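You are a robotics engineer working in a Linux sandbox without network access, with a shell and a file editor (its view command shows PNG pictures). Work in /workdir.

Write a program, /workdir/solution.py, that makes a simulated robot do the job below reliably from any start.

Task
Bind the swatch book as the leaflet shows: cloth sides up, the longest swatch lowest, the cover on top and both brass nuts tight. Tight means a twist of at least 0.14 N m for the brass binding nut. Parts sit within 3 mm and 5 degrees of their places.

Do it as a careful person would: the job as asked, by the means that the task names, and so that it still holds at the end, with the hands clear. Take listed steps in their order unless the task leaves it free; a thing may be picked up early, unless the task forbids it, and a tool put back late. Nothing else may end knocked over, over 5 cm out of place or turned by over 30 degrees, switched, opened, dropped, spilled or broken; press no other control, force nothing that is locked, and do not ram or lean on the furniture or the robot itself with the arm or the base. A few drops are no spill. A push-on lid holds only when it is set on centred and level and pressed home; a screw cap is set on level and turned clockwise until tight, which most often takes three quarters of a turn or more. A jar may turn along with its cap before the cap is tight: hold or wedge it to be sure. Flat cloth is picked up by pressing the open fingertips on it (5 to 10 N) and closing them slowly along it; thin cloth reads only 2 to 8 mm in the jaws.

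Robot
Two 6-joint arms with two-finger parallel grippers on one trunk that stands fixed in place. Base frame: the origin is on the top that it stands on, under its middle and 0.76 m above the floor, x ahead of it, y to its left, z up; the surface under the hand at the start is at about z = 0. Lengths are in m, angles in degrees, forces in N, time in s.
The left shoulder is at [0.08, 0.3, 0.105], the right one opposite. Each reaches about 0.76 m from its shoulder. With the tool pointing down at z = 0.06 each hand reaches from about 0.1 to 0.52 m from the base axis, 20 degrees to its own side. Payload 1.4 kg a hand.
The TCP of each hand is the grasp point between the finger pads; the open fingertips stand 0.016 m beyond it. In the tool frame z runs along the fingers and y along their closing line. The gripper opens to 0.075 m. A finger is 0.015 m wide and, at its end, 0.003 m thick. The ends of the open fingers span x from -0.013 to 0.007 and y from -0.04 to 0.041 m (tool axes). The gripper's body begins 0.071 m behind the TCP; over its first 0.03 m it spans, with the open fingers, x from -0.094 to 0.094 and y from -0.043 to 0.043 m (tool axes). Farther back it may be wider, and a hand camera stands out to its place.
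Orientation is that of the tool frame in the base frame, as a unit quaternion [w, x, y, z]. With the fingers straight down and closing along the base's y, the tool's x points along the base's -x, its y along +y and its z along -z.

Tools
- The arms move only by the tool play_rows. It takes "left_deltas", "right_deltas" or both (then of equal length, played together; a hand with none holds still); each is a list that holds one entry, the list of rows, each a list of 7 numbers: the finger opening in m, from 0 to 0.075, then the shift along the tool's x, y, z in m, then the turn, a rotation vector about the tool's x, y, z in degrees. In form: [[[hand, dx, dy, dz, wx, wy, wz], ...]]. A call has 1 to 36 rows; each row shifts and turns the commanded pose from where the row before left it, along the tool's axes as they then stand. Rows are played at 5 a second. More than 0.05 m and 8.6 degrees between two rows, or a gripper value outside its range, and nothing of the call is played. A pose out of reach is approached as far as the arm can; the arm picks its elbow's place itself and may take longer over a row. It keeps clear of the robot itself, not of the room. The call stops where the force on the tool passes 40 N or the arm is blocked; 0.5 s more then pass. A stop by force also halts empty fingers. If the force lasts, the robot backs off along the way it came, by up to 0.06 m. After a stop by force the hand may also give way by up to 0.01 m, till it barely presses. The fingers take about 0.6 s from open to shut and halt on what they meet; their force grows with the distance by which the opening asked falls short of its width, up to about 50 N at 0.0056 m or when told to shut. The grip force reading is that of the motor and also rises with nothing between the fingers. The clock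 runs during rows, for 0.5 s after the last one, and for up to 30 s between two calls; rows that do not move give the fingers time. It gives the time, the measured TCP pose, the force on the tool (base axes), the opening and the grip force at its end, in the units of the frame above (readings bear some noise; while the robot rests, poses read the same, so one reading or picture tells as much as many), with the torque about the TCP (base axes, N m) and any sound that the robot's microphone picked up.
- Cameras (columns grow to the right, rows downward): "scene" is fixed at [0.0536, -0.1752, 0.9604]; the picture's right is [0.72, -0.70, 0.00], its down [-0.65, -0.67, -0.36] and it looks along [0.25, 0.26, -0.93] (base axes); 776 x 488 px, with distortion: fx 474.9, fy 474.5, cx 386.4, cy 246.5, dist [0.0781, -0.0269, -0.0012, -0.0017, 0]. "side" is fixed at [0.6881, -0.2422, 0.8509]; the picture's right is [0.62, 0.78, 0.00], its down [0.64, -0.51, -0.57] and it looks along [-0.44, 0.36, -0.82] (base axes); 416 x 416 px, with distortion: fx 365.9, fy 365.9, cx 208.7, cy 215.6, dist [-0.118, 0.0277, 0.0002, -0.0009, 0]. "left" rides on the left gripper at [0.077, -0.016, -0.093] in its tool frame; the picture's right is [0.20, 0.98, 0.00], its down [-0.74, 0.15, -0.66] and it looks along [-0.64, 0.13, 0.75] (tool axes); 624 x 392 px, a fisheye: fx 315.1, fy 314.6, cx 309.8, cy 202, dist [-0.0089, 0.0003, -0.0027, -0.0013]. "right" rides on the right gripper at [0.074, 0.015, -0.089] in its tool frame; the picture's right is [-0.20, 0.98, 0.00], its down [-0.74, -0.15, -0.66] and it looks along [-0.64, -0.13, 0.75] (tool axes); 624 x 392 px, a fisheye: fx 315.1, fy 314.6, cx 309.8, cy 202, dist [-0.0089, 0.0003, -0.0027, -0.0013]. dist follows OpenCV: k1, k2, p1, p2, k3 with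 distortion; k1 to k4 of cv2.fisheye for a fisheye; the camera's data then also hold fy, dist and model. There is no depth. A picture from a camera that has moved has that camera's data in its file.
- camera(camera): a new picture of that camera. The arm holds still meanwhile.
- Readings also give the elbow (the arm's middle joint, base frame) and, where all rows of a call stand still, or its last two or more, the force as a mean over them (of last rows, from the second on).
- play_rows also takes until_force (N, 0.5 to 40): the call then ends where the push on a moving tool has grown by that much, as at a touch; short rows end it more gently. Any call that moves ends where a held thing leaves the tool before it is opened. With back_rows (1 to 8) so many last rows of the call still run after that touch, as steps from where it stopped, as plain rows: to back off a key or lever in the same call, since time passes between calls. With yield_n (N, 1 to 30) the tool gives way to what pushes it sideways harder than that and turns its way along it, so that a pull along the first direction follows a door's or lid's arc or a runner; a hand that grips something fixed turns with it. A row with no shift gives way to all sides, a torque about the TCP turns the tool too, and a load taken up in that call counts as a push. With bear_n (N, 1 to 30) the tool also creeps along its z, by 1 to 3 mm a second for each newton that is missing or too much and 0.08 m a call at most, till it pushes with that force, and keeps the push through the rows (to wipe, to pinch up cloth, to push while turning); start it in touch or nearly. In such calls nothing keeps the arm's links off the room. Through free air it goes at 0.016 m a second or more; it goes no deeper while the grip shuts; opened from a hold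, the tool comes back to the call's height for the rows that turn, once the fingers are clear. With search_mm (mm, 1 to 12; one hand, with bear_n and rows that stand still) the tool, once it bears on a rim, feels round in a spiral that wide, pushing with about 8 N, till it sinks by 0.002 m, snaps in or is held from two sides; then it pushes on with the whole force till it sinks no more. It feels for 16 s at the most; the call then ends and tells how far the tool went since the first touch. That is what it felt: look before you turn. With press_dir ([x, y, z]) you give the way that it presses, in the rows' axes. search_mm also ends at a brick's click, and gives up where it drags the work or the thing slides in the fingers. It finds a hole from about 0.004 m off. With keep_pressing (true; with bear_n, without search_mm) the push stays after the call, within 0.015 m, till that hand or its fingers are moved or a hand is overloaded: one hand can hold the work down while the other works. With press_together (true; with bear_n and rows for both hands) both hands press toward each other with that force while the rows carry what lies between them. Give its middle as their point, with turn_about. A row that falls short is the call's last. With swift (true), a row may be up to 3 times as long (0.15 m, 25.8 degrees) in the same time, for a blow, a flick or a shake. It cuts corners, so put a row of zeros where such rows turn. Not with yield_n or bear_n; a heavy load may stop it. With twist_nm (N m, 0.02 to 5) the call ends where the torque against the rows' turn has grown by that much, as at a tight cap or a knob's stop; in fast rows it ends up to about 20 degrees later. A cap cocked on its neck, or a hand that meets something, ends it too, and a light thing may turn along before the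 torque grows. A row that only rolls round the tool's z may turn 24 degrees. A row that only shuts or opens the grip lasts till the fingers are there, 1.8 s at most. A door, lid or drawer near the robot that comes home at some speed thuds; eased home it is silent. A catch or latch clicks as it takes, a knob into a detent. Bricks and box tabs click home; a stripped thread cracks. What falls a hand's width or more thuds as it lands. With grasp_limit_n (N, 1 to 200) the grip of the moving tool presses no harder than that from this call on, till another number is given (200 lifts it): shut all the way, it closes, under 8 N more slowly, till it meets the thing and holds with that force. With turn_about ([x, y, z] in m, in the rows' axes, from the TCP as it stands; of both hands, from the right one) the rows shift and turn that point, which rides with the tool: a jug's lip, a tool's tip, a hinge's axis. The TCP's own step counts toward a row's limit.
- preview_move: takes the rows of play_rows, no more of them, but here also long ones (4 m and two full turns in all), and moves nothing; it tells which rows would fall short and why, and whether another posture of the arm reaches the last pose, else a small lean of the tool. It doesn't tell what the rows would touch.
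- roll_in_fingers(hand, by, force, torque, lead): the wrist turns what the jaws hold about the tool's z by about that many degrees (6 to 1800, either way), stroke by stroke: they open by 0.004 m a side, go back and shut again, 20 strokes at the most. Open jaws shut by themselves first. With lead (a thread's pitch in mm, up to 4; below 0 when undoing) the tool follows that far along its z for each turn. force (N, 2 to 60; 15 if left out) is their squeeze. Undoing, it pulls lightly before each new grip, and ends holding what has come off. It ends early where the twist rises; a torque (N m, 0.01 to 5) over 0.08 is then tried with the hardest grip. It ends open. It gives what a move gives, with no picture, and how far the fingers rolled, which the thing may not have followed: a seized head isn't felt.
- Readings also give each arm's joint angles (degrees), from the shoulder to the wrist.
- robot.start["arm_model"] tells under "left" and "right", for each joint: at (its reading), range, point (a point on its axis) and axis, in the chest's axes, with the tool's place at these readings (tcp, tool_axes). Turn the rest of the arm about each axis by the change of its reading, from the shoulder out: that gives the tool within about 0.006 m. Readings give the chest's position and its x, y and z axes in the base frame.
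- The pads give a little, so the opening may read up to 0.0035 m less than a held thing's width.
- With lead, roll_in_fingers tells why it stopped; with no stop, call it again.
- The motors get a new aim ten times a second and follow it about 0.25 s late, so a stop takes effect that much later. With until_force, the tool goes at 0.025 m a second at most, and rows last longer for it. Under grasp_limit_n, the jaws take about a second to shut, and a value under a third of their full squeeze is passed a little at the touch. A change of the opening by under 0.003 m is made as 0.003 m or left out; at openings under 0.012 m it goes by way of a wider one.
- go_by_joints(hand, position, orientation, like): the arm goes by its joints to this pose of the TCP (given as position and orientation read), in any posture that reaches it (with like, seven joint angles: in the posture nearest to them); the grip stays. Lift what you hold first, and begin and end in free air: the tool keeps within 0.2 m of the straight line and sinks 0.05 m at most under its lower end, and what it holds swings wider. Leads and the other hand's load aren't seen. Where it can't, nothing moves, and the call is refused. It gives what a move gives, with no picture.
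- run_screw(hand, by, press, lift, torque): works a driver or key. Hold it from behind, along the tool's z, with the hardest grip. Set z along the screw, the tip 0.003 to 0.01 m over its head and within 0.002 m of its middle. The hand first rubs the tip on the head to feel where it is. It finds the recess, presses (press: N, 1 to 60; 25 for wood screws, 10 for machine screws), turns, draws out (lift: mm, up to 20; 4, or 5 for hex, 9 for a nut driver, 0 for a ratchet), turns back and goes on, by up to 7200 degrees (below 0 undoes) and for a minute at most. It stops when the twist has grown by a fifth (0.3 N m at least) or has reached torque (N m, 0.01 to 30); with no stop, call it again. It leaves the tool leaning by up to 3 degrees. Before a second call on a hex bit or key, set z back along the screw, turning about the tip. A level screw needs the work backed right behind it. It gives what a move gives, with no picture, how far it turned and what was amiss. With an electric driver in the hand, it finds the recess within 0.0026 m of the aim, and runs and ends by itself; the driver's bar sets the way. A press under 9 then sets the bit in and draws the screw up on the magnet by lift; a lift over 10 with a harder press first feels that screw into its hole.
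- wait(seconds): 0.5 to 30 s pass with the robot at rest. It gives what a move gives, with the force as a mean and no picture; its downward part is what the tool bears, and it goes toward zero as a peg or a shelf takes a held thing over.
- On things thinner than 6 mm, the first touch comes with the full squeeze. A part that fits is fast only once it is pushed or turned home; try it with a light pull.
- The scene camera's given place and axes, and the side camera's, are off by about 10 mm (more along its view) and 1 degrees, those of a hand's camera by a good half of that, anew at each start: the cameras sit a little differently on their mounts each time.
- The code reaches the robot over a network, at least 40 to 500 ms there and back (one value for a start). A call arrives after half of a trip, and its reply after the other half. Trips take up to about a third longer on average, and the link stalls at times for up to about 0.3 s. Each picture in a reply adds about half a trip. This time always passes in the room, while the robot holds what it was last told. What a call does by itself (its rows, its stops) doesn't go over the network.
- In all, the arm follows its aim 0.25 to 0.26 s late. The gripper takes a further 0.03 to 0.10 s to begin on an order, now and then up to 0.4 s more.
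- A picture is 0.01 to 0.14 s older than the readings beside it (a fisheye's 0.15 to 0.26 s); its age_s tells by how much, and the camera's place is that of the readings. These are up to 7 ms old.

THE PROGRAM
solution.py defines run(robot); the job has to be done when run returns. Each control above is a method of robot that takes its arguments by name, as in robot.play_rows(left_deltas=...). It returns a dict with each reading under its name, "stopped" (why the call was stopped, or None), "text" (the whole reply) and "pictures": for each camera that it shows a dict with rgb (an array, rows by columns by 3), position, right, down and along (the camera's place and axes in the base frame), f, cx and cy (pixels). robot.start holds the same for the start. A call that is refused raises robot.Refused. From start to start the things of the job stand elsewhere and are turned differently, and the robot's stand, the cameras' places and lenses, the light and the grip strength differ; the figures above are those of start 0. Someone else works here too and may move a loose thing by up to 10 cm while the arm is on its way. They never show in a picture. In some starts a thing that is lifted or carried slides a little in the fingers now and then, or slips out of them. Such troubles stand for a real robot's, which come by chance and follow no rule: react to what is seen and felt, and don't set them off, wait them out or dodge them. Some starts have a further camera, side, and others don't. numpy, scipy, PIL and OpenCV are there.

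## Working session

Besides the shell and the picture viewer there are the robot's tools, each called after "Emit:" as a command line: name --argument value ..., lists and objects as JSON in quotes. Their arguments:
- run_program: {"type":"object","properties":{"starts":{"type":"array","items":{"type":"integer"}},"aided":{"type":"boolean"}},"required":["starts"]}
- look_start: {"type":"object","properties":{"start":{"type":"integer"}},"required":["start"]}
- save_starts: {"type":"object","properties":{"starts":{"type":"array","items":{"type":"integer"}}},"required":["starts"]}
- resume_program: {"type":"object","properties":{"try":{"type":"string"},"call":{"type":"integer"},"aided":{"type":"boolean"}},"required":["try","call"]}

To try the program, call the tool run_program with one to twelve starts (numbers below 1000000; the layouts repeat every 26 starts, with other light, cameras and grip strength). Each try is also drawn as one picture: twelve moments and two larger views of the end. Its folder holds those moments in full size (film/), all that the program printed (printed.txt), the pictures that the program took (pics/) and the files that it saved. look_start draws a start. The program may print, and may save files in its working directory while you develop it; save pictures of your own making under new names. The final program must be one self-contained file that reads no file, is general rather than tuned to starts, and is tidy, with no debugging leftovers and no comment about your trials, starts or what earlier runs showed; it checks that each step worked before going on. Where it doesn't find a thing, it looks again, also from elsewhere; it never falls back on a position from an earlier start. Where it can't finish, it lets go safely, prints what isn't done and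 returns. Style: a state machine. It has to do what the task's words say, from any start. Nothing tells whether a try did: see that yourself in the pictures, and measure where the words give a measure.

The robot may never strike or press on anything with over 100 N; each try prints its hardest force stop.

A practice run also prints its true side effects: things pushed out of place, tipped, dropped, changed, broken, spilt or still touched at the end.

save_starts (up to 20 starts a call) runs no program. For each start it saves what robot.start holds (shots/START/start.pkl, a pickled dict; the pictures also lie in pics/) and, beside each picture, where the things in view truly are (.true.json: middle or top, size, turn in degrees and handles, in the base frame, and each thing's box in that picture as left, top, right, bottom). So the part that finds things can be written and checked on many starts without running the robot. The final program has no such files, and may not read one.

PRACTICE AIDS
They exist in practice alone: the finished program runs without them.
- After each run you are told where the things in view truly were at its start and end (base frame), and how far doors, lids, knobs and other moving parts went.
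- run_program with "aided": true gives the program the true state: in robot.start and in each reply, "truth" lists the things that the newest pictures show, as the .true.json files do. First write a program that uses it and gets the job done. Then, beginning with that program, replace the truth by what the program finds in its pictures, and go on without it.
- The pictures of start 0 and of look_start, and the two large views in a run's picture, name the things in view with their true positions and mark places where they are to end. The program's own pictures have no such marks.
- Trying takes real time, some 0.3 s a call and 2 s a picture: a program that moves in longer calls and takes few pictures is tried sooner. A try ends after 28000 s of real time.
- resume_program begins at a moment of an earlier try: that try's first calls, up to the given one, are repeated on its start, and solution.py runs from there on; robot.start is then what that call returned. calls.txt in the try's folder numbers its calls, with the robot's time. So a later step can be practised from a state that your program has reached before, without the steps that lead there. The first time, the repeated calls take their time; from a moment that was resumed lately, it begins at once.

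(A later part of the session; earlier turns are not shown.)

```bash
cd /workdir; cat src/c_find.py src/d_arm.py
```

```text
# --------------------------------------------------------------------------------------------
# Finding things anywhere on the bench
# --------------------------------------------------------------------------------------------

class LevelView:
    """A picture spread out on a level plane, as maps of edge strength for twelve directions."""
    CELL, DIRECTIONS, MARGIN, UNSEEN = 2 * MM, 12, 90, 0.15

    def __init__(self, picture, height):
        self.height = height
        xs, ys = (np.arange(low, high, self.CELL / 2) for low, high in BENCH)
        grid = np.stack(np.broadcast_arrays(xs[:, None], ys[None, :], height), -1)
        pixels = picture.project(carry(inverse(picture.eye), grid))
        lab = cv2.pyrDown(picture.sample(picture.lab, pixels))
        clear = picture.sample(picture.clear, pixels, cv2.INTER_NEAREST)[::2, ::2]
        clear = cv2.erode(np.ascontiguousarray(clear), np.ones((5, 5), np.uint8))
        left, top, self.columns, self.rows = cv2.boundingRect(clear)
        self.corner = np.array([xs[2 * top], ys[2 * left]])
        window = np.s_[top:top + self.rows, left:left + self.columns]
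        by_x, by_y = (slope[window] for slope in np.gradient(lab, axis=(0, 1)))
        angles = np.arange(self.DIRECTIONS) * np.pi / self.DIRECTIONS
        slopes = [np.linalg.norm(by_y * np.cos(angle) - by_x * np.sin(angle), axis=2) for angle in angles]
        self.maps = []
        for index, across in enumerate(slopes):
            edge = np.maximum(across - slopes[index - self.DIRECTIONS // 2], 0)
            edge = np.where(clear[window] > 0, edge / (edge + 2.5), self.UNSEEN)
            self.maps.append(np.pad(edge.astype(np.float32), self.MARGIN, constant_values=self.UNSEEN))

    def support(self, run, yaw):
        """For each cell, the mean edge strength along a run that is laid there with this yaw."""
        axes = turn(z=yaw)[:2, :2].T
        cells = (run[:, :2] @ axes / self.CELL).round().astype(int) + self.MARGIN
        directions = ((np.arctan2(run[:, 4], run[:, 3]) + yaw) * self.DIRECTIONS / np.pi).round().astype(int)
        total = np.zeros((self.rows, self.columns), np.float32)
        for (row, column), direction in zip(cells, directions % self.DIRECTIONS):
            total += self.maps[direction][row:row + self.rows, column:column + self.columns]
        return total / len(run)

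    def search(self, runs, yaws, count):
        """The poses at which all runs of an outline are best supported, the best first."""
        if not self.rows:
            return []
        best, best_yaw = np.zeros((2, self.rows, self.columns), np.float32)
        for yaw in yaws:
            score = np.prod([self.support(run, yaw) for run in runs], axis=0)
            best_yaw[score > best] = yaw
            best = np.maximum(best, score)
        best **= 1 / len(runs)
        peaks = np.argwhere((best >= cv2.dilate(best, np.ones((9, 9), np.uint8))) & (best > 1.8 * self.UNSEEN))
        peaks = sorted(map(tuple, peaks), key=lambda peak: -best[peak])[:count]
        return [flat(*(self.corner + self.CELL * np.array(peak)), self.height, float(best_yaw[peak])) for peak in peaks]


class Face:
    """The top face of a thing, straightened out of a picture. Its coordinates are millimetres."""

    def __init__(self, picture, in_camera, x_range, y_range):
        self.x, self.y = np.meshgrid(np.arange(*x_range), np.arange(*y_range))
        pixels = picture.project(carry(in_camera, np.stack([self.x, self.y, 0 * self.x], -1) * MM))
        self.lab = cv2.GaussianBlur(picture.sample(picture.lab, pixels), (0, 0), 0.8)
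        self.usable = picture.sample(picture.clear, pixels, cv2.INTER_NEAREST) > 0

    def difference(self, region):
        """How far each sample's colour is from the colour of this region."""
        return np.linalg.norm(self.lab - np.median(self.lab[region], axis=0), axis=2)

    def has_hole(self, x, radius):
        distance = np.hypot(self.x - x / MM, self.y) * MM
        ring = (distance > radius + 2.5 * MM) & (distance < radius + 5.5 * MM)
        difference = self.difference(ring)
        return difference[distance < 0.7 * radius].max() > 2.1 * np.percentile(difference[ring], 75) + 1

    def cloth_end(self, low, high):
        """Where the cloth's colour stops in two lanes beside the middle line; NaN if that is hidden."""
        lanes = (np.abs(self.y[:, 0]) >= low) & (np.abs(self.y[:, 0]) < high)
        usable = self.usable[lanes]
        colours = (self.lab[lanes] * usable[..., None]).sum(0) / (usable.sum(0)[:, None] + 1e-6)
        for index in np.flatnonzero(self.x[0, 4:-9] > 40):
            if usable[:, index + 8].mean() < 0.3:
                break
            if np.linalg.norm(colours[index + 8] - colours[index]) > 9:
                steps = np.linalg.norm(np.diff(colours[index + 3:index + 13], axis=0), axis=1)
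                return (self.x[0, index + 3 + steps.argmax()] + 0.5) * MM
        return np.nan


@dataclass(eq=False)
class Spot:
    """A sight of a loose part. A nut's length is 0, that of a plate with a hidden end NaN."""
    length: float
    frame: np.ndarray
    distance: float

    def mismatch(self, part):
        if np.isnan(self.length):
            return 10 * MM if part.length else np.inf
        error = abs(self.length - part.length)
        return error if error < (5.5 * MM if self.distance < 0.28 else 14 * MM) else np.inf

    def footprint(self):
        if self.length == 0:
            return carry(self.frame, Nut.footprint)
        return carry(self.frame, patch((SPINE, SPINE + np.fmin(self.length, LENGTHS[0])), WIDTH / 2))


def find_jig(picture):
    """The best fit of the jig, with the book's back in it, or None."""
    from_above = jig_outline(np.array([JIG_MIDDLE, 0, 1]))
    runs = [run[::2] for name in ("inner", "outer") for run in np.split(from_above[name], (32, 72))]
    fits = []
    for height in (-0.012, 0.009, 0.03):
        for frame in LevelView(picture, height).search(runs, np.arange(0, 180, 3) * DEG, 2):
            for yaw in (0, np.pi):
                guess = inverse(picture.eye) @ frame @ flat(JIG_MIDDLE, 0, -BACK_TOP, yaw) @ shift(-JIG_MIDDLE)
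                fits.append(picture.fit(lambda eye: jig_outline(eye) | posts_outline(BACK_TOP, (0, 1), eye),
                                        guess, ROUGHLY, picture.reach(guess, 3 * MM)))
    fits = [fit for fit in fits if min(fit.share("inner"), fit.share("outer")) > 0.65 and fit.count() > 150
            and max(fit.count("post 0"), fit.count("post 1")) > 24]
    return max(fits, key=Fit.count, default=None)


def find_plates(picture, height):
    hole_end = partial(plate_outline, LENGTHS[-1], with_end=False)
    runs = [run[::2] for run in hole_end(None).values()]
    for frame in LevelView(picture, height).search(runs, np.arange(0, 360, 3) * DEG, 14):
        guess = inverse(picture.eye) @ frame
        fit = picture.fit(hole_end, guess, ROUGHLY, picture.reach(guess, 3 * MM))
        face = Face(picture, fit.in_camera, (-45, 165), (-26, 27))
        cloth = (np.abs(face.x) < 33) & (face.y > -12) & (face.y < 23)
        if (min(fit.share("near"), fit.share("far"), fit.share("spine") + 0.15) > 0.6
                and np.percentile(face.difference(cloth)[cloth], 80) < 14
                and all(face.has_hole(x, HOLE_RADIUS) for x in HOLES)):
            end = np.fmin(face.cloth_end(19, 24), face.cloth_end(0, 13) + LABEL)
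            yield Spot(end - SPINE, picture.eye @ fit.in_camera, np.linalg.norm(fit.in_camera[:3, 3]))


def find_nuts(picture, height):
    rim, bore = arc((0, 0, 0), NUT_RADIUS, 24), arc((0, 0, 0), NUT_BORE, 8)
    for frame in LevelView(picture, height).search([*np.split(rim, 3), bore], [0], 8):
        guess = inverse(picture.eye) @ frame
        fit = picture.fit(nut_outline, guess, ROUGHLY, picture.reach(guess, 2 * MM))
        face = Face(picture, fit.in_camera, (-17, 18), (-17, 18))
        radius = np.hypot(face.x, face.y)
        top, around = (radius > 4.5) & (radius < 9), (radius > 13) & (radius < 16)
        difference = face.difference(top)
        if (fit.share("rim") > 0.8 and face.has_hole(0, NUT_BORE)
                and np.percentile(difference[around], 40) > max(15, 3 * np.percentile(difference[top], 60))):
            yield Spot(0.0, picture.eye @ fit.in_camera, np.linalg.norm(fit.in_camera[:3, 3]))


# --------------------------------------------------------------------------------------------
# An arm: kinematics, calibration from what its camera sees, and motion
# --------------------------------------------------------------------------------------------

class Setback(Exception):
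    """A step did not work as meant."""


class Arm:
    JOINTS = [0, 1, 3, 4, 5, 6]
    # Calibration: joint offsets, joint sag per lever, camera mount, the jig's x, y and yaw.
    PRIOR = np.r_[np.zeros(6), 0, -0.03, -0.03, -0.15, -0.15, 0, np.zeros(9)]
    PRIOR_SPREAD = np.r_[[0.025] * 6, 1e-6, 0.05, 0.05, 0.15, 0.15, 1e-6, [0.008] * 3, [0.006] * 3, 0.02, 0.02, 0.03]
    FRICTION = 0.2 * DEG
    PLAY = spread(0.12 * DEG, 0.12 * DEG, 0.6 * MM, 0.4 * MM)

    def __init__(self, robot, side):
        self.robot, self.side = robot, side
        start = robot.start
        model = start["arm_model"][side]
        chest = pose(np.array(start["chest axes"]).T, start["chest position"])
        self.home = np.radians(model["at"])[self.JOINTS]
        self.limits = np.radians(model["range"])[self.JOINTS]
        self.points = carry(chest, np.array(model["point"])[self.JOINTS])
        axes = np.array(model["axis"])[self.JOINTS] @ chest[:3, :3].T
        self.axes = axes / np.linalg.norm(axes, axis=1, keepdims=True)
        self.home_tool = chest @ pose(Rotation.from_matrix(np.array(model["tool_axes"]).T).as_matrix(), model["tcp"])
        self.take(start)
        self.command = self.read_tool
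        self.trim = np.zeros(6)
        self.jaws = WIDE_OPEN
        self.nominal_mount = inverse(self.read_tool) @ camera_pose(start["pictures"][side])
        self.calibration = self.PRIOR.copy()
        self.sightings = []
        self.mount_fits = []
        self.first_jig = None

    # Kinematics

    def chain(self, joints):
        """The tool's pose, and each joint's twist in the base frame."""
        frame, twists = np.eye(4), np.empty((6, 6))
        for index, (point, axis, angle) in enumerate(zip(self.points, self.axes, joints - self.home)):
            (x, y, z), (a, b, c) = frame[:3, :3] @ point + frame[:3, 3], frame[:3, :3] @ axis
            twists[:, index] = a, b, c, y * c - z * b, z * a - x * c, x * b - y * a
            rotation = cv2.Rodrigues(axis * angle)[0]
            frame = frame @ pose(rotation, point - rotation @ point)
        return frame @ self.home_tool, twists

    def levers(self, joints):
        tool, twists = self.chain(joints)
        x, y, _ = carry(tool, (-0.04, 0, -0.12))
        return twists[5] + twists[0] * y - twists[1] * x

    def true_chain(self, joints):
        return self.chain(joints + self.calibration[:6] + self.calibration[6:12] * self.levers(joints))

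    def solve(self, goal, joints, chain=None):
        """Joints near the given ones that put the tool at the goal, and how far they miss it."""
        joints, scale = joints.copy(), np.repeat([0.2, 1.0], 3)
        for _ in range(25):
            tool, twists = (chain or self.true_chain)(joints)
            error = untwist(inverse(tool) @ goal) * scale
            if np.linalg.norm(error) < 2e-5:
                break
            jacobian = (adjoint(inverse(tool)) @ twists) * scale[:, None]
            step = np.linalg.solve(jacobian.T @ jacobian + 2e-5 * np.eye(6), jacobian.T @ error)
            joints += step * min(1.0, 0.4 / (np.abs(step).max() + 1e-9))
        return joints, np.linalg.norm(error)

    def posture(self, goal):
        """The elbow-up joints for a tool pose, and the angle by which they keep off their limits."""
        bearing = np.arctan2(*(carry(goal, (-0.044, 0, -0.185)) - self.points[0])[1::-1])
        seed = np.radians([0, 25, 80, 70, 90, 0])
        seed[0] = bearing * np.sign(self.axes[0, 2])
        seed[5] = wrapped(yaw_of(goal) - bearing - np.pi) * np.sign(self.axes[5, 2])
        joints, miss = self.solve(goal, seed)
        room = np.minimum(joints - self.limits[:, 0], self.limits[:, 1] - joints) - (0, 0, 12 * DEG, 0, 0, 0)
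        return joints, room.min() if miss < 0.5 * MM else -np.inf

    def reaches(self, *goals):
        return all(self.posture(goal)[1] > 2 * DEG for goal in goals)

    # Calibration

    @property
    def mount(self):
        return self.nominal_mount @ twist(self.calibration[12:18])

    @property
    def jig(self):
        x, y, yaw = self.calibration[18:]
        return self.first_jig @ flat(x, y, 0, yaw)

    @property
    def jig_sights(self):
        return sum(sighting[-1] is None for sighting in self.sightings)

    @property
    def tool(self):
        return self.true_chain(self.joints)[0]

    def learn_mount(self, picture):
        """Find the camera's place on the hand from the fingers in its picture."""
        outline, guess = partial(finger_outline, self.opening), inverse(self.nominal_mount)
        lever = adjoint(self.nominal_mount)
        doubt = lever @ np.diag(self.PRIOR_SPREAD[12:18] ** 2) @ lever.T
        starts = [picture.best_shift(outline, shift(z=depth) @ guess, guess[:2, :3], 11 * MM, MM, picture.lens)
                  for depth in np.arange(-15, 16, 6) * MM]
        fit = max((picture.fit(outline, guess, doubt, 6, picture.lens, start) for start in starts), key=Fit.count)
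        if min(fit.share("one"), fit.share("other")) < 0.6:
            return False
        self.mount_fits.append((untwist(guess @ inverse(fit.in_camera)), lever.T @ fit.information @ lever))
        self.calibrate()
        return True

    def learn(self, picture, fit, height=None):
        """Calibrate with a sight of the jig, or of a thing that lies level at a known height."""
        noise = np.linalg.inv(fit.information + np.linalg.inv(spread(0.5, 0.5, 0.1, 0.1))) + self.PLAY
        if height is not None:
            noise += spread(0.15 * DEG, 1.0, 1.0, 0.3 * MM)
        self.sightings.append((picture.joints, self.levers(picture.joints), fit.in_camera, np.linalg.inv(noise), height))
        self.calibrate()
        picture.eye = self.true_chain(picture.joints)[0] @ self.mount

    def calibrate(self):
        for _ in range(3):
            normal = np.diag(self.PRIOR_SPREAD ** -2)
            gradient = normal @ (self.calibration - self.PRIOR)
            for value, information in self.mount_fits:
                normal[12:18, 12:18] += information
                gradient[12:18] += information @ (self.calibration[12:18] - value)
            for joints, levers, in_camera, information, height in self.sightings:
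                tool, twists = self.chain(joints + self.calibration[:6] + self.calibration[6:12] * levers)
                seen = tool @ self.mount @ in_camera
                error = untwist(inverse(self.jig if height is None else levelled(seen, height)) @ seen)
                moves = adjoint(inverse(seen)) @ twists
                jig_moves = -np.eye(6)[:, [3, 4, 2]] * (height is None)
                jacobian = np.hstack([moves, moves * levers, adjoint(inverse(in_camera)), jig_moves])
                weight = information / max(1.0, np.sqrt(error @ information @ error / 12))
                normal += jacobian.T @ weight @ jacobian
                gradient += jacobian.T @ weight @ error
            self.calibration = self.calibration - np.linalg.solve(normal, gradient)

    # Readings

    def take(self, reply):
        side = self.side
        w, x, y, z = reply[f"{side}_orientation"]
        self.read_tool = pose(Rotation.from_quat([x, y, z, w]).as_matrix(), reply[f"{side}_position"])
        rough = np.radians(reply[f"{side}_joint angles"])[self.JOINTS]
        self.joints = self.solve(self.read_tool, rough, self.chain)[0]
        self.opening = reply[f"{side}_opening"]
        self.force = np.array(reply.get(f"{side}_mean force", reply[f"{side}_wrist_force"]))
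        self.reply = reply

    def picture_from(self, data):
        picture = Picture(data, self.tool @ self.mount)
        picture.joints = self.joints
        camera = inverse(self.mount)
        bodies = [box_edges((-0.09, 0.012), (-0.07, 0.07), (-0.1, -0.066))]
        corner = FINGER_EDGES + (0, self.opening / 2, 0)
        base = np.array([[6 * MM, self.opening / 2, -0.056], corner[5] + (0, 2 * MM, -9 * MM), corner[5] + (-0.05, 0, -0.02)])
        for part in (corner[[0, 1, 2, 3, 4]], np.vstack([corner[[1, 2, 4, 5]], base])):
            bodies += [part, part * (1, -1, 1)]
        picture.clear = picture.without(*(carry(camera, body) for body in bodies))
        return picture

    def look(self):
        return self.picture_from(self.robot.camera(camera=self.side)["pictures"][self.side])

    # Motion

    def play(self, poses, hold=0, **options):
        """Lead the command through these poses (as read); tell whether it got to the last."""
        rows, last = [], self.command
        most = 20 * DEG if options.get("swift") else 8.4 * DEG
        for goal in list(poses) + [poses[-1] if poses else last] * hold:
            step = untwist(inverse(last) @ goal)
            count = max(1, int(np.ceil(max(np.linalg.norm(step[:3]) / most, np.linalg.norm(step[3:]) / 0.045))))
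            for frame in [blend(last, goal, (index + 1) / count) for index in range(count)]:
                step = untwist(inverse(last) @ frame)
                rows.append(([self.jaws, *step[3:], *np.degrees(step[:3])], frame))
                last = frame
        return all(self.play_rows([row for row, _ in batch], batch[-1][1], **options)
                   for batch in (rows[first:first + 36] for first in range(0, len(rows), 36)))

    def play_rows(self, rows, end, **options):
        deltas = [[[float(value) for value in row] for row in rows]]
        self.take(self.robot.play_rows(**{f"{self.side}_deltas": deltas}, **options))
        lag = untwist(inverse(end) @ self.read_tool)
        arrived = not (self.reply["stopped"] or "out of reach" in self.reply["text"]
                       or np.linalg.norm(lag[3:]) > 0.025 or np.linalg.norm(lag[:3]) > 6 * DEG)
        self.command = end
        if not arrived:
            self.resync()
        return arrived

    def resync(self):
        """Infer the command from where the arm rests."""
        self.command = self.chain(self.joints + self.trim)[0]

    def follow(self, path, hold=1, **options):
        """Move along a path of joints, leading each by what its friction would make it trail."""
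        poses = []
        for last, joints in zip([self.joints] + path, path):
            lead = self.trim + self.FRICTION * np.clip((joints - last) / (0.1 * DEG), -1, 1)
            poses.append(self.chain(np.clip(joints + lead, *(self.limits + (DEG, -DEG)).T))[0])
        return self.play(poses, hold, **options)

    def retrim(self, joints):
        self.trim = np.clip(self.trim + 0.4 * (joints - self.joints), -1.5 * DEG, 1.5 * DEG)

    def straight(self, *goals, step=0.02, angle=8.01 * DEG):
        """The path of joints for straight lines through true tool poses."""
        path, last = [self.joints], self.tool
        for goal in goals:
            way = untwist(inverse(last) @ goal)
            count = max(1, int(np.ceil(max(np.linalg.norm(way[:3]) / angle, np.linalg.norm(way[3:]) / step))))
            for index in range(count):
                path.append(self.solve(blend(last, goal, (index + 1) / count), path[-1])[0])
            last = goal
        return path[1:]

    def glide(self, *goals, step=0.02, hold=1):
        if not self.follow(self.straight(*goals, step=step), hold):
            raise Setback(f"the {self.side} arm was stopped: {self.reply['stopped']}")

    def curve(self, first, final):
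        """The path of joints round the arm's base, with the tool's height changing evenly."""
        start, goal = self.true_chain(first)[0], self.true_chain(final)[0]
        count = int(max(np.abs(final - first).max() / (6.5 * DEG), np.linalg.norm((goal - start)[:3, 3]) / 0.028)) + 2
        path = []
        for share in (np.arange(count) + 1) / count:
            share -= 0.3 * np.sin(2 * np.pi * share) / (2 * np.pi)
            joints = first + share * (final - first)
            frame = self.true_chain(joints)[0]
            frame[0, 3] = min(frame[0, 3], max(start[0, 3], goal[0, 3], LEAFLET_FOOT - 0.07))
            frame[2, 3] = max(frame[2, 3], start[2, 3] + share * (goal[2, 3] - start[2, 3]))
            path.append(self.solve(frame, joints)[0])
        return path

    def swing(self, final):
        """Move through free air to these joints, rising first if the hand is low."""
        path = self.straight(self.raised()) if self.tool[2, 3] < TRAVEL - 0.015 else []
        if not self.follow(path + self.curve((path or [self.joints])[-1], final), 2):
            raise Setback(f"the {self.side} arm was stopped on its way: {self.reply['stopped']}")
        self.retrim(final)

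    def swing_to(self, goal):
        self.swing(self.posture(goal)[0])

    def raised(self):
        return shift(z=max(0.0, TRAVEL - self.tool[2, 3])) @ self.tool

    def miss(self, goal):
        return np.linalg.norm(untwist(inverse(self.tool) @ goal) * (0.03, 0.03, 0.03, 1, 1, 0.5))

    def settle(self, goal, tolerance=0.6 * MM, tries=4):
        """Nudge the tool, in free air, until it rests on the goal."""
        for _ in range(tries):
            if self.miss(goal) < tolerance:
                break
            self.glide(goal)
            self.retrim(self.solve(goal, self.joints)[0])

    def set_jaws(self, opening, **options):
        self.jaws = opening
        return self.play([], 1, **options)
```

```bash
cd /workdir; cat src/e_parts.py src/f_binder.py
```

```text
# --------------------------------------------------------------------------------------------
# The parts, and how the hand takes them. A grip is the tool's pose in the part's frame.
# --------------------------------------------------------------------------------------------

def stack_top(layers):
    return BACK_TOP + layers * THICKNESS


def pinch(x, depth, yaw, pitch):
    """The grip that has the fingertips this deep below the part's top face."""
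    return flat(x, 0, -depth, yaw) @ DOWNWARD @ turn(y=pitch) @ shift(z=-FINGERTIP)


def fingertip_height(tool):
    return carry(tool, FINGER_EDGES[:2])[:, 2].min()


def clearance(points, obstacles):
    return obstacles.query(points[:, :2])[0].min()


class Plate:
    """A swatch or the cover; `layer` counts up from the book's back."""
    width, height, gap, squeeze = WIDTH, THICKNESS, WIDE_OPEN, 25
    levels = (THICKNESS, REST_TOP + THICKNESS)
    posts, bores = (0, 1), HOLES
    find = staticmethod(find_plates)

    def __init__(self, layer):
        self.length = LENGTHS[layer]
        self.name = "the cover" if self.length == LENGTHS[-1] else f"the swatch of {self.length / MM:.0f} mm"
        self.middle = SPINE + self.length / 2
        self.seat = shift(z=stack_top(layer + 1))
        self.outline = partial(plate_outline, self.length)
        self.body = box_edges((SPINE, SPINE + self.length), (-WIDTH / 2, WIDTH / 2), (-THICKNESS, 0))
        self.footprint = patch((SPINE, SPINE + self.length), WIDTH / 2 + 12 * MM)

    def grips(self, frame, obstacles):
        """Across the middle, from either end, the upright ones first."""
        depth = min(THICKNESS + 3 * MM, (frame @ shift(self.middle))[2, 3] + 0.5 * MM)
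        return [(frame, pinch(self.middle, depth, yaw, pitch * DEG))
                for pitch in (0, -8, 8, -15, 15, -21, 21) for yaw in (0, np.pi)]

    def shows(self, fit):
        return fit.share("near", "far") > 0.7 and fit.share() > 0.7 and fit.count() > 50


class Nut:
    """A binding nut, for the post with this index."""
    length, width, height, gap, squeeze = 0.0, 2 * NUT_RADIUS, NUT_HEIGHT, 40 * MM, 30
    levels, middle, depth, bores = (NUT_HEIGHT,), 0.0, 10.5 * MM, (0.0,)
    find, outline = staticmethod(find_nuts), staticmethod(nut_outline)
    body = np.vstack([arc((0, 0, z), NUT_RADIUS, 16)[:, :3] for z in (-NUT_HEIGHT, 0)])
    footprint = patch((-NUT_RADIUS, NUT_RADIUS), NUT_RADIUS)

    def __init__(self, post):
        self.name = ("the first nut", "the second nut")[post]
        self.posts = (post,)
        self.seat = shift(HOLES[post], 0, stack_top(len(LENGTHS)) + NUT_HEIGHT)

    def grips(self, frame, obstacles):
        """From all sides, first those that keep the fingers off other things and the hand off the leaflet."""
        fingers = np.array([(x, y, 0) for x in (-8 * MM, 4 * MM, 16 * MM) for y in (-25 * MM, 25 * MM)])

        def cost(option):
            turned, grip = option
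            past_leaflet = (carry(turned @ grip, HAND) @ (1, 0, -LEAFLET_LEAN)).max() - LEAFLET_FOOT
            room = min(clearance(carry(turned, fingers), obstacles), 15 * MM)
            return 2 * max(0.0, past_leaflet) - 3 * room + 0.04 * abs(grip[2, 0]) + 2 * MM * abs(turned[0, 0])

        frames = [flat(*frame[:3, 3], yaw) for yaw in np.arange(0, 360, 15) * DEG]
        grips = [pinch(0, self.depth, 0, pitch * DEG) for pitch in (0, -10, 10, -20, 20)]
        return sorted(product(frames, grips), key=cost)

    def shows(self, fit):
        return fit.share("rim") > 0.7 and fit.share("bore") > 0.4 and fit.count() > 25


def view_of(part, frame, grip):
    """The tool's pose, drawn back from a grip, at which its camera sees the whole part."""
    back = np.sign(grip[0, 0]) * max(0.0, part.length / 2 - 0.04)
    return frame @ shift(back) @ grip @ shift(z=-0.07)


def sweep(arm, axis, held):
    """The yaws, clockwise, through which this arm can turn a nut on an axis without letting go."""
    middle = np.arctan2(*(axis[:2, 3] - arm.points[0, :2])[::-1])
    yaws = middle + np.arange(104, -105, -8) * DEG
    good = np.r_[0, [arm.reaches(flat(*axis[:3, 3], yaw) @ inverse(held)) for yaw in yaws], 0]
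    first, last = max(np.flatnonzero(np.diff(good)).reshape(-1, 2), key=np.ptp, default=(0, 0))
    return yaws[first:last]


@dataclass
class Plan:
    """How to take a part; `stopover` is where to set it down for another grip, if that is needed."""
    arm: Arm
    frame: np.ndarray
    grip: np.ndarray
    stopover: np.ndarray = None


# --------------------------------------------------------------------------------------------
# The job, as a state machine: each state does one step, checks it and returns the next state
# --------------------------------------------------------------------------------------------

PARKED = np.radians((0, -20, 95, 85, 90, 0))
VIEWPOINTS = [(side, np.radians(joints)) for side, joints in (
    ("left", (68, 8, 67, 85, 90, -25)), ("left", (55, -10, 85, 85, 90, -40)), ("left", (20, -20, 95, 85, 90, -70)),
    ("left", (-12, -20, 95, 85, 90, -100)), ("left", (-40, -15, 90, 85, 90, -110)), ("left", (-5, -20, 95, 85, 90, -10)),
    ("left", (15, -20, 95, 85, 90, 90)), ("right", (-55, -10, 85, 85, 90, 40)), ("right", (-25, -20, 95, 85, 90, -90)),
    ("right", (-10, -20, 95, 85, 90, 80)))]
NUDGES = np.array([(0, 0), (0, 0), (1.5, 0), (-1.5, 0), (0, 1.5), (0, -1.5)]) * MM
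MOST_SETBACKS = 8


class Binder:
    def __init__(self, robot):
        self.robot = robot
        self.arms = {side: Arm(robot, side) for side in ("left", "right")}
        self.arm = self.arms["left"]
        self.todo = [Plate(layer) for layer in range(len(LENGTHS))] + [Nut(post) for post in (0, 1)]
        self.done = []
        self.spots, self.rests = [], []
        self.back = np.eye(4)
        self.plan = self.held = None
        self.surveys = self.setbacks = 0
        self.at_book = False

    def run(self):
        state = self.prepare
        while state:
            try:
                state = state()
            except (Setback, self.robot.Refused) as trouble:
                print(f"Setback with {self.part.name}: {trouble}")
                self.setbacks += 1
                state = self.recover if self.setbacks <= MOST_SETBACKS else self.give_up

    @property
    def part(self):
        return self.todo[0]

    @property
    def layers(self):
        return min(len(self.done), len(LENGTHS))

    def book(self, arm=None):
        return (arm or self.arm).jig @ self.back

    # Looking

    def use(self, arm):
        """Make this the working arm, with the other one out of the way."""
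        for other in self.arms.values():
            if other is not arm:
                self.park(other)
        self.arm = arm

    @staticmethod
    def park(arm):
        if np.abs(arm.joints - PARKED).max() > 5 * DEG:
            arm.swing(PARKED)

    def pictures_all_round(self):
        for side, joints in VIEWPOINTS:
            self.use(self.arms[side])
            self.arm.swing(joints)
            yield self.arm.look()
        self.park(self.arm)
        for camera in {"scene", "side"} & set(self.robot.start["pictures"]):
            yield Picture(self.robot.camera(camera=camera)["pictures"][camera])

    def is_bound(self, spot, eye):
        """Whether a sight is that of the book itself."""
        if spot.length == 0:
            places = [self.book() @ part.seat for part in self.done[len(LENGTHS):]]
        elif abs(np.sin(yaw_of(spot.frame) - yaw_of(self.book()))) < 0.2:
            places = [self.book() @ shift(x, 0, stack_top(self.layers)) for x in np.arange(-0.03, 0.13, 0.01)]
        else:
            places = []
        ray = (spot.frame - eye)[:3, 3] / spot.distance
        return any(np.linalg.norm(np.cross(ray, (place - eye)[:3, 3])) < 8 * MM + 0.025 * spot.distance
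                   and (spot.distance > 0.28 or spot.frame[2, 3] < place[2, 3] + 20 * MM) for place in places)

    def notice(self, picture, finders, height=0.012):
        """Note the loose parts in a picture; nearer sights overrule farther ones."""
        seen = []
        for spot in (spot for find in finders for spot in find(picture, height)):
            if spot.frame[0, 3] > LEAFLET_FOOT + 0.045 or self.is_bound(spot, picture.eye):
                continue
            same = [old for old in self.spots if (old.length == 0) == (spot.length == 0)
                    and apart(old.frame, spot.frame) < 0.015 + 0.04 * max(old.distance, spot.distance)]
            if not any(old in seen or (np.isnan(old.length), old.distance) < (np.isnan(spot.length), spot.distance)
                       for old in same):
                self.spots = [old for old in self.spots if old not in same] + [spot]
                seen.append(spot)
        return seen

    def forget(self, frame):
        self.spots = [spot for spot in self.spots
                      if apart(spot.frame, frame) > 0.03 or spot.mismatch(self.part) == np.inf]

    def see_book(self, picture):
        """Calibrate on the jig, and measure the posts: the book's back has some play in it."""
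        arm, camera = self.arm, inverse(picture.eye)
        hiding = [] if self.held is None else [carry(inverse(arm.mount) @ self.held, self.part.body)]
        bound = [carry(camera @ self.book() @ part.seat, part.body) for part in self.done]
        fit = picture.fit(jig_outline, camera @ arm.jig, spread(DEG, DEG, 4 * MM, 3 * MM), 6, picture.without(*hiding, *bound))
        if fit.share() > 0.65 and fit.count() > 30:
            arm.learn(picture, fit)
        free = [post for post in (0, 1) if post >= len(self.done) - len(LENGTHS)]
        outline, mask = partial(posts_outline, stack_top(self.layers), free), picture.without(*hiding)
        guess = inverse(picture.eye) @ self.book()
        start = picture.best_shift(outline, guess, np.eye(3)[:2], 4 * MM, 0.5 * MM, mask)
        doubt = spread(0.1 * DEG, DEG, 2 * MM, 0.2 * MM)
        fit = max((picture.fit(outline, guess, doubt, 3, mask, frame) for frame in (guess, start)), key=lambda fit: fit.score)
        if fit.share() > 0.65 and fit.count() > 14:
            seen = inverse(arm.jig) @ picture.eye @ fit.in_camera @ shift(z=POST_TOP)
            self.back = levelled(seen, 0)
        return fit

    def see_held(self):
        """Measure how the part lies in the fingers; it may have slid or swung between the pads."""
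        arm, part = self.arm, self.part
        picture = arm.look()
        guess, pads = inverse(arm.mount) @ self.held, inverse(self.held) @ shift(z=10 * MM)
        lever = adjoint(pads)
        doubt = lever @ np.diag(np.square([2 * DEG, 20 * DEG, 1.5 * DEG, 15 * MM, 1.5 * MM, 15 * MM])) @ lever.T
        starts = [guess] + [picture.best_shift(part.outline, guess @ pads @ turn(y=swing * DEG) @ inverse(pads),
                                               pads[:3, [0, 2]].T, 12 * MM, MM) for swing in (0, -7, 7, -15, 15, -25, 25)]
        fit = max((picture.fit(part.outline, guess, doubt, 4, start=start) for start in starts), key=lambda fit: fit.score)
        if not (self.is_holding() and part.shows(fit)):
            raise Setback("it is not in the fingers as it should be")
        self.held = arm.mount @ fit.in_camera
        return picture

    def is_holding(self):
        return self.arm.jaws == 0 and abs(self.arm.opening - self.part.width) < 5 * MM

    # Planning

    def obstacles(self, apart_from):
        """What is known to stand on the bench, save the part at this frame."""
        points = [carry(self.arm.jig @ shift(JIG_MIDDLE), patch((-0.125, 0.125), 0.043))] + self.rests
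        points += [spot.footprint() for spot in self.spots if apart(spot.frame, apart_from) > 10 * MM]
        points += [arm.points[0] + patch((-0.06, 0.04), 0.1) for arm in self.arms.values()]
        return cKDTree(np.vstack(points)[:, :2])

    def entry(self, arm, held):
        """Where the part is when it just touches the tips of its posts; None if the arm cannot work there."""
        part = self.part
        seat = self.book(arm) @ part.seat
        entry = levelled(seat, POST_TOP + part.height)
        if isinstance(part, Nut):
            yaws = sweep(arm, entry, held)
            if len(yaws) < 10:
                return None
            seat, entry = (flat(*frame[:3, 3], yaws[0]) for frame in (seat, entry))
        tools = [frame @ inverse(held) for frame in (seat, shift(z=0.03) @ entry)]
        return entry if tilt_of(tools[0] @ DOWNWARD) < 28 * DEG and arm.reaches(*tools) else None

    def pickups(self, frame, arms, obstacles):
        part = self.part
        for turned, grip in part.grips(frame, obstacles):
            for arm in arms:
                if arm.reaches(turned @ grip, view_of(part, turned, grip), shift(z=0.07) @ turned @ grip):
                    yield Plan(arm, turned, grip)

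    def direct_plan(self, frame, arms, obstacles):
        return next((plan for plan in self.pickups(frame, arms, obstacles)
                     if self.entry(plan.arm, inverse(plan.grip)) is not None), None)

    def stopover(self, arm, held, obstacles):
        """A free place on the bench where this arm can set the part down and from where it can be bound."""
        part, jig = self.part, arm.jig
        yaws = [yaw_of(jig)] if isinstance(part, Plate) else np.arange(0, 360, 45) * DEG
        places = [flat(x, y, part.height, yaw) @ shift(-part.middle)
                  for x, y, yaw in product(np.arange(0.15, 0.47, 0.015), np.arange(-0.1, 0.4, 0.02), yaws)]
        rooms = [min(clearance(carry(place, part.footprint), obstacles), 35 * MM) for place in places]
        for index in np.argsort([0.05 * apart(place, jig) - room for place, room in zip(places, rooms)]):
            tool = places[index] @ inverse(held)
            if (rooms[index] > 10 * MM and arm.reaches(tool, shift(z=0.08) @ tool)
                    and self.direct_plan(places[index], self.arms.values(), obstacles)):
                return places[index]
        return None

    def plan_for(self, frame, *choices):
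        """A direct plan, from the first choice of arms that has one, or else one with a stopover."""
        obstacles = self.obstacles(frame)
        for arms in choices:
            if plan := self.direct_plan(frame, arms, obstacles):
                return plan
        for plan in islice(self.pickups(frame, choices[-1], obstacles), 6):
            plan.stopover = self.stopover(plan.arm, inverse(plan.grip), obstacles)
            if plan.stopover is not None:
                return plan
        self.forget(frame)
        raise Setback("no arm can take it from where it lies")

    # States: getting ready

    def prepare(self):
        for arm in self.arms.values():
            if not arm.learn_mount(arm.picture_from(self.robot.start["pictures"][arm.side])):
                self.park(arm)
                arm.learn_mount(arm.look())
        return self.locate_jig

    def locate_jig(self):
        for picture in chain([Picture(self.robot.start["pictures"]["scene"])], self.pictures_all_round()):
            if fit := find_jig(picture):
                for arm in self.arms.values():
                    arm.first_jig = levelled(picture.eye @ fit.in_camera, 0)
                self.calibrate_on_jig(self.arms["left"])
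                return self.survey
        raise Setback("the jig is not to be seen")

    def calibrate_on_jig(self, arm):
        self.use(arm)
        views = [(x, y, yaw + back) for back in (0, 180) for x, y, yaw in ((0, 0, 0), (0.01, 0.03, 35), (0.01, -0.03, -30))]
        for x, y, yaw in views:
            view = arm.jig @ flat(x + 0.1 * (abs(yaw) > 90), y, 0.11, yaw * DEG) @ DOWNWARD
            if arm.jig_sights < 3 and arm.reaches(view):
                arm.swing_to(view)
                picture = arm.look()
                if fit := find_jig(picture):
                    arm.learn(picture, fit)
        if not arm.jig_sights:
            raise Setback("the jig is not where it seemed to be")

    def survey(self):
        self.spots = []
        self.surveys += 1
        for picture in self.pictures_all_round():
            self.notice(picture, (find_plates, find_nuts))
            lengths = np.array([spot.length for spot in self.spots])
            if self.surveys == 1 and np.sum(lengths > 0) >= len(LENGTHS) and np.sum(lengths == 0) >= 2:
                break
        if all(spot.mismatch(self.part) == np.inf for spot in self.spots):
            raise Setback("it is not to be seen")
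        return self.choose

    # States: fetching a part

    def choose(self):
        if not self.todo:
            return self.finish
        spot = min(self.spots, key=lambda spot: spot.mismatch(self.part) + 0.01 * spot.distance, default=None)
        if spot is None or spot.mismatch(self.part) == np.inf:
            return self.survey
        self.plan = self.plan_for(spot.frame if spot.distance < 0.28 else levelled(spot.frame, self.part.levels[-1]),
                                  self.arms.values())
        return self.approach

    def approach(self):
        """Look at the part from close by: it may be another one, or have been moved."""
        part, plan, arm = self.part, self.plan, self.plan.arm
        if plan.stopover is None and not arm.jig_sights:
            self.calibrate_on_jig(arm)
        self.use(arm)
        arm.jaws = part.gap
        arm.swing_to(view_of(part, plan.frame, plan.grip))
        picture = arm.look()
        self.forget(plan.frame)
        seen = self.notice(picture, [part.find], max(0.012, plan.frame[2, 3] - 0.004))
        spot = min((spot for spot in seen if spot.mismatch(part) < 6 * MM), key=lambda spot: apart(spot.frame, plan.frame), default=None)
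        if spot is None:
            raise Setback("it is not where it was seen")
        if apart(spot.frame, plan.frame) > 0.04:
            return self.choose
        spot.frame = self.measure(picture, spot.frame, ROUGHLY)
        self.plan = self.plan_for(spot.frame, [arm], self.arms.values())
        nearby = np.linalg.norm(untwist(inverse(self.plan.grip) @ inverse(self.plan.frame) @ arm.tool)[:3]) < 35 * DEG
        return self.grasp if self.plan.arm is arm and nearby else self.approach

    def measure(self, picture, frame, doubt):
        """The part's pose from a near picture; one that lies level also calibrates the arm."""
        part, guess = self.part, inverse(picture.eye) @ frame
        starts = guess, picture.best_shift(part.outline, guess, np.eye(3)[:2], 8 * MM, MM)
        fit = max((picture.fit(part.outline, guess, doubt, 5, start=start) for start in starts), key=lambda fit: fit.score)
        if not part.shows(fit):
            raise Setback("it is no longer under the hand")
        frame = picture.eye @ fit.in_camera
        level = min(part.levels, key=lambda level: abs(level - frame[2, 3]))
        if abs(level - frame[2, 3]) < 7 * MM and tilt_of(frame) < 6 * DEG:
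            self.arm.learn(picture, fit, level)
            frame = picture.eye @ fit.in_camera
            if abs(level - frame[2, 3]) < 3 * MM and tilt_of(frame) < 3 * DEG:
                frame = levelled(frame, (level + frame[2, 3]) / 2)
        return frame

    def grasp(self):
        arm, part, plan = self.arm, self.part, self.plan
        arm.glide(shift(z=0.035) @ plan.frame @ plan.grip, shift(z=0.018) @ plan.frame @ plan.grip, hold=2)
        frame = self.measure(arm.look(), plan.frame, spread(DEG, DEG, 4 * MM, 2 * MM))
        arm.glide(shift(z=0.012) @ frame @ plan.grip, frame @ plan.grip, step=4 * MM)
        self.forget(frame)
        arm.set_jaws(0.0, grasp_limit_n=part.squeeze)
        if not self.is_holding():
            raise Setback("the fingers did not close on it")
        self.held = inverse(arm.tool) @ frame
        if isinstance(part, Plate) and frame[2, 3] > REST_TOP:
            self.rests.append(carry(frame @ shift(part.middle), patch((-0.04, 0.04), 0.042)))
        arm.glide(shift(z=0.01) @ arm.tool, arm.raised(), step=0.015)
        return self.line_up if plan.stopover is None else self.set_down

    def set_down(self):
        """Put the part on a free place of the bench, to be taken anew."""
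        arm, part = self.arm, self.part
        self.see_held()
        place = self.stopover(arm, self.held, self.obstacles(shift(-1)))
        if place is None:
            raise Setback("there is no free place for it")
        arm.swing_to(shift(z=0.075) @ place @ inverse(self.held))
        self.see_held()
        self.lower_and_let_go(place, 0.0)
        arm.glide(arm.raised())
        self.notice(arm.look(), [part.find])
        if all(spot.mismatch(part) > 6 * MM or apart(spot.frame, place) > 0.03 for spot in self.spots):
            self.spots.append(Spot(part.length, place, 0.2))
        return self.choose

    def lower_and_let_go(self, place, floor):
        """Lower the part onto its place, or as near as the fingertips allow above this height."""
        arm = self.arm
        tool = place @ inverse(self.held)
        tool = shift(z=max(0.0, floor - fingertip_height(tool))) @ tool
        arm.glide(blend(tool, arm.tool, 0.25), step=6 * MM, hold=0)
        arm.glide(tool, step=3 * MM)
        arm.set_jaws(self.part.width + 12 * MM)
        self.held = None

    # States: binding it

    def line_up(self):
        """Carry the part to beside its posts, where the camera sees past it, and measure both."""
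        arm, part = self.arm, self.part
        picture = self.see_held()
        entry = self.entry(arm, self.held)
        if entry is None:
            return self.set_down
        mask = picture.without(carry(inverse(arm.mount) @ self.held, part.body))
        posts = np.array([(HOLES[post] + x, y, z) for post in part.posts for x, y in ((-5 * MM, 0), (5 * MM, 0), (0, -5 * MM), (0, 5 * MM))
                          for z in (POST_TOP - 10 * MM, POST_TOP)])

        def worth(offset):
            pixels = picture.project(carry(inverse(beside(offset) @ arm.mount) @ self.book(), posts))
            return picture.sample(mask, pixels, cv2.INTER_NEAREST).mean() - 4 * np.hypot(*offset)

        def beside(offset):
            return entry @ shift(*offset, 14 * MM) @ inverse(self.held)

        offsets = sorted(product((-0.03, -0.015, 0, 0.015, 0.03), np.arange(-0.06, 0.061, 0.01)), key=worth, reverse=True)
        view = beside(next(offset for offset in offsets if arm.reaches(beside(offset), shift(z=0.015) @ beside(offset))))
        arm.swing_to(shift(z=0.015) @ view)
        self.at_book = True
        arm.glide(view, step=8 * MM, hold=2)
        self.see_book(self.see_held())
        return self.thread

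    def thread(self):
        """Lower the part over the tips of its posts, and see that they have entered it."""
        arm, part = self.arm, self.part
        for nudge in NUDGES:
            entry = self.entry(arm, self.held)
            if entry is None:
                return self.set_down

            def above(height):
                return entry @ shift(*nudge, height) @ inverse(self.held)

            arm.glide(above(10 * MM), above(4 * MM), step=8 * MM)
            self.see_held()
            arm.settle(above(3 * MM))
            arm.glide(above(-5.5 * MM), step=1.5 * MM, hold=2)
            self.see_held()
            bores = carry(arm.tool @ self.held, [(x, 0, -part.height) for x in part.bores])
            if bores[:, 2].max() < POST_TOP - 2.5 * MM:
                return self.lay_down if isinstance(part, Plate) else self.screw_down
            arm.glide(shift(z=12 * MM) @ arm.tool, step=4 * MM)
        raise Setback("it does not go onto the posts")

    def lay_down(self):
        self.lower_and_let_go(self.book() @ self.part.seat, stack_top(self.layers) + 0.5 * MM)
        return self.inspect

    def inspect(self):
        """See whether the plate lies flat in its place."""
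        arm, part = self.arm, self.part
        arm.jaws = WIDE_OPEN
        view = view_of(part, self.book() @ part.seat, self.plan.grip)
        arm.glide(shift(z=max(0.0, view[2, 3] - arm.tool[2, 3])) @ arm.tool, view, hold=2)
        picture = arm.look()
        guess = inverse(picture.eye) @ self.book() @ part.seat
        fit = max((picture.fit(part.outline, guess, spread(5 * DEG, 2 * DEG, 2 * MM, 20 * MM), 5, start=guess @ shift(z=height))
                   for height in np.arange(0, POST_TOP - part.seat[2, 3], 5 * MM)), key=lambda fit: fit.score)
        error = carry(inverse(guess) @ fit.in_camera, part.body) - part.body
        self.at_book = False
        if not part.shows(fit) or np.abs(error[:, :2]).max() > 7 * MM or error[:, 2].mean() < -2.5 * MM:
            self.notice(picture, [find_plates], stack_top(self.layers) + 5 * MM)
            raise Setback("it is not on the posts")
        if error[:, 2].max() > 3 * MM:
            raise Setback("it hangs on the posts")
        self.tick_off()
        self.see_book(picture)
        return self.choose

    def tick_off(self):
        self.done.append(self.todo.pop(0))
        self.setbacks = 0

    def screw_down(self):
        return self.give_up

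    # States: ending

    def recover(self):
        arm = self.arm
        if self.held is not None and self.is_holding():
            arm.glide(arm.raised(), step=8 * MM)
            return self.set_down
        self.held = None
        arm.set_jaws(self.part.gap)
        arm.resync()
        arm.glide(arm.raised(), step=8 * MM)
        if not self.arms["left"].jig_sights:
            return self.locate_jig
        return self.inspect if self.at_book and isinstance(self.part, Plate) else self.choose

    def give_up(self):
        print("Not done:", ", ".join(part.name for part in self.todo))

    def finish(self):
        self.use(None)


def run(robot):
    Binder(robot).run()
```

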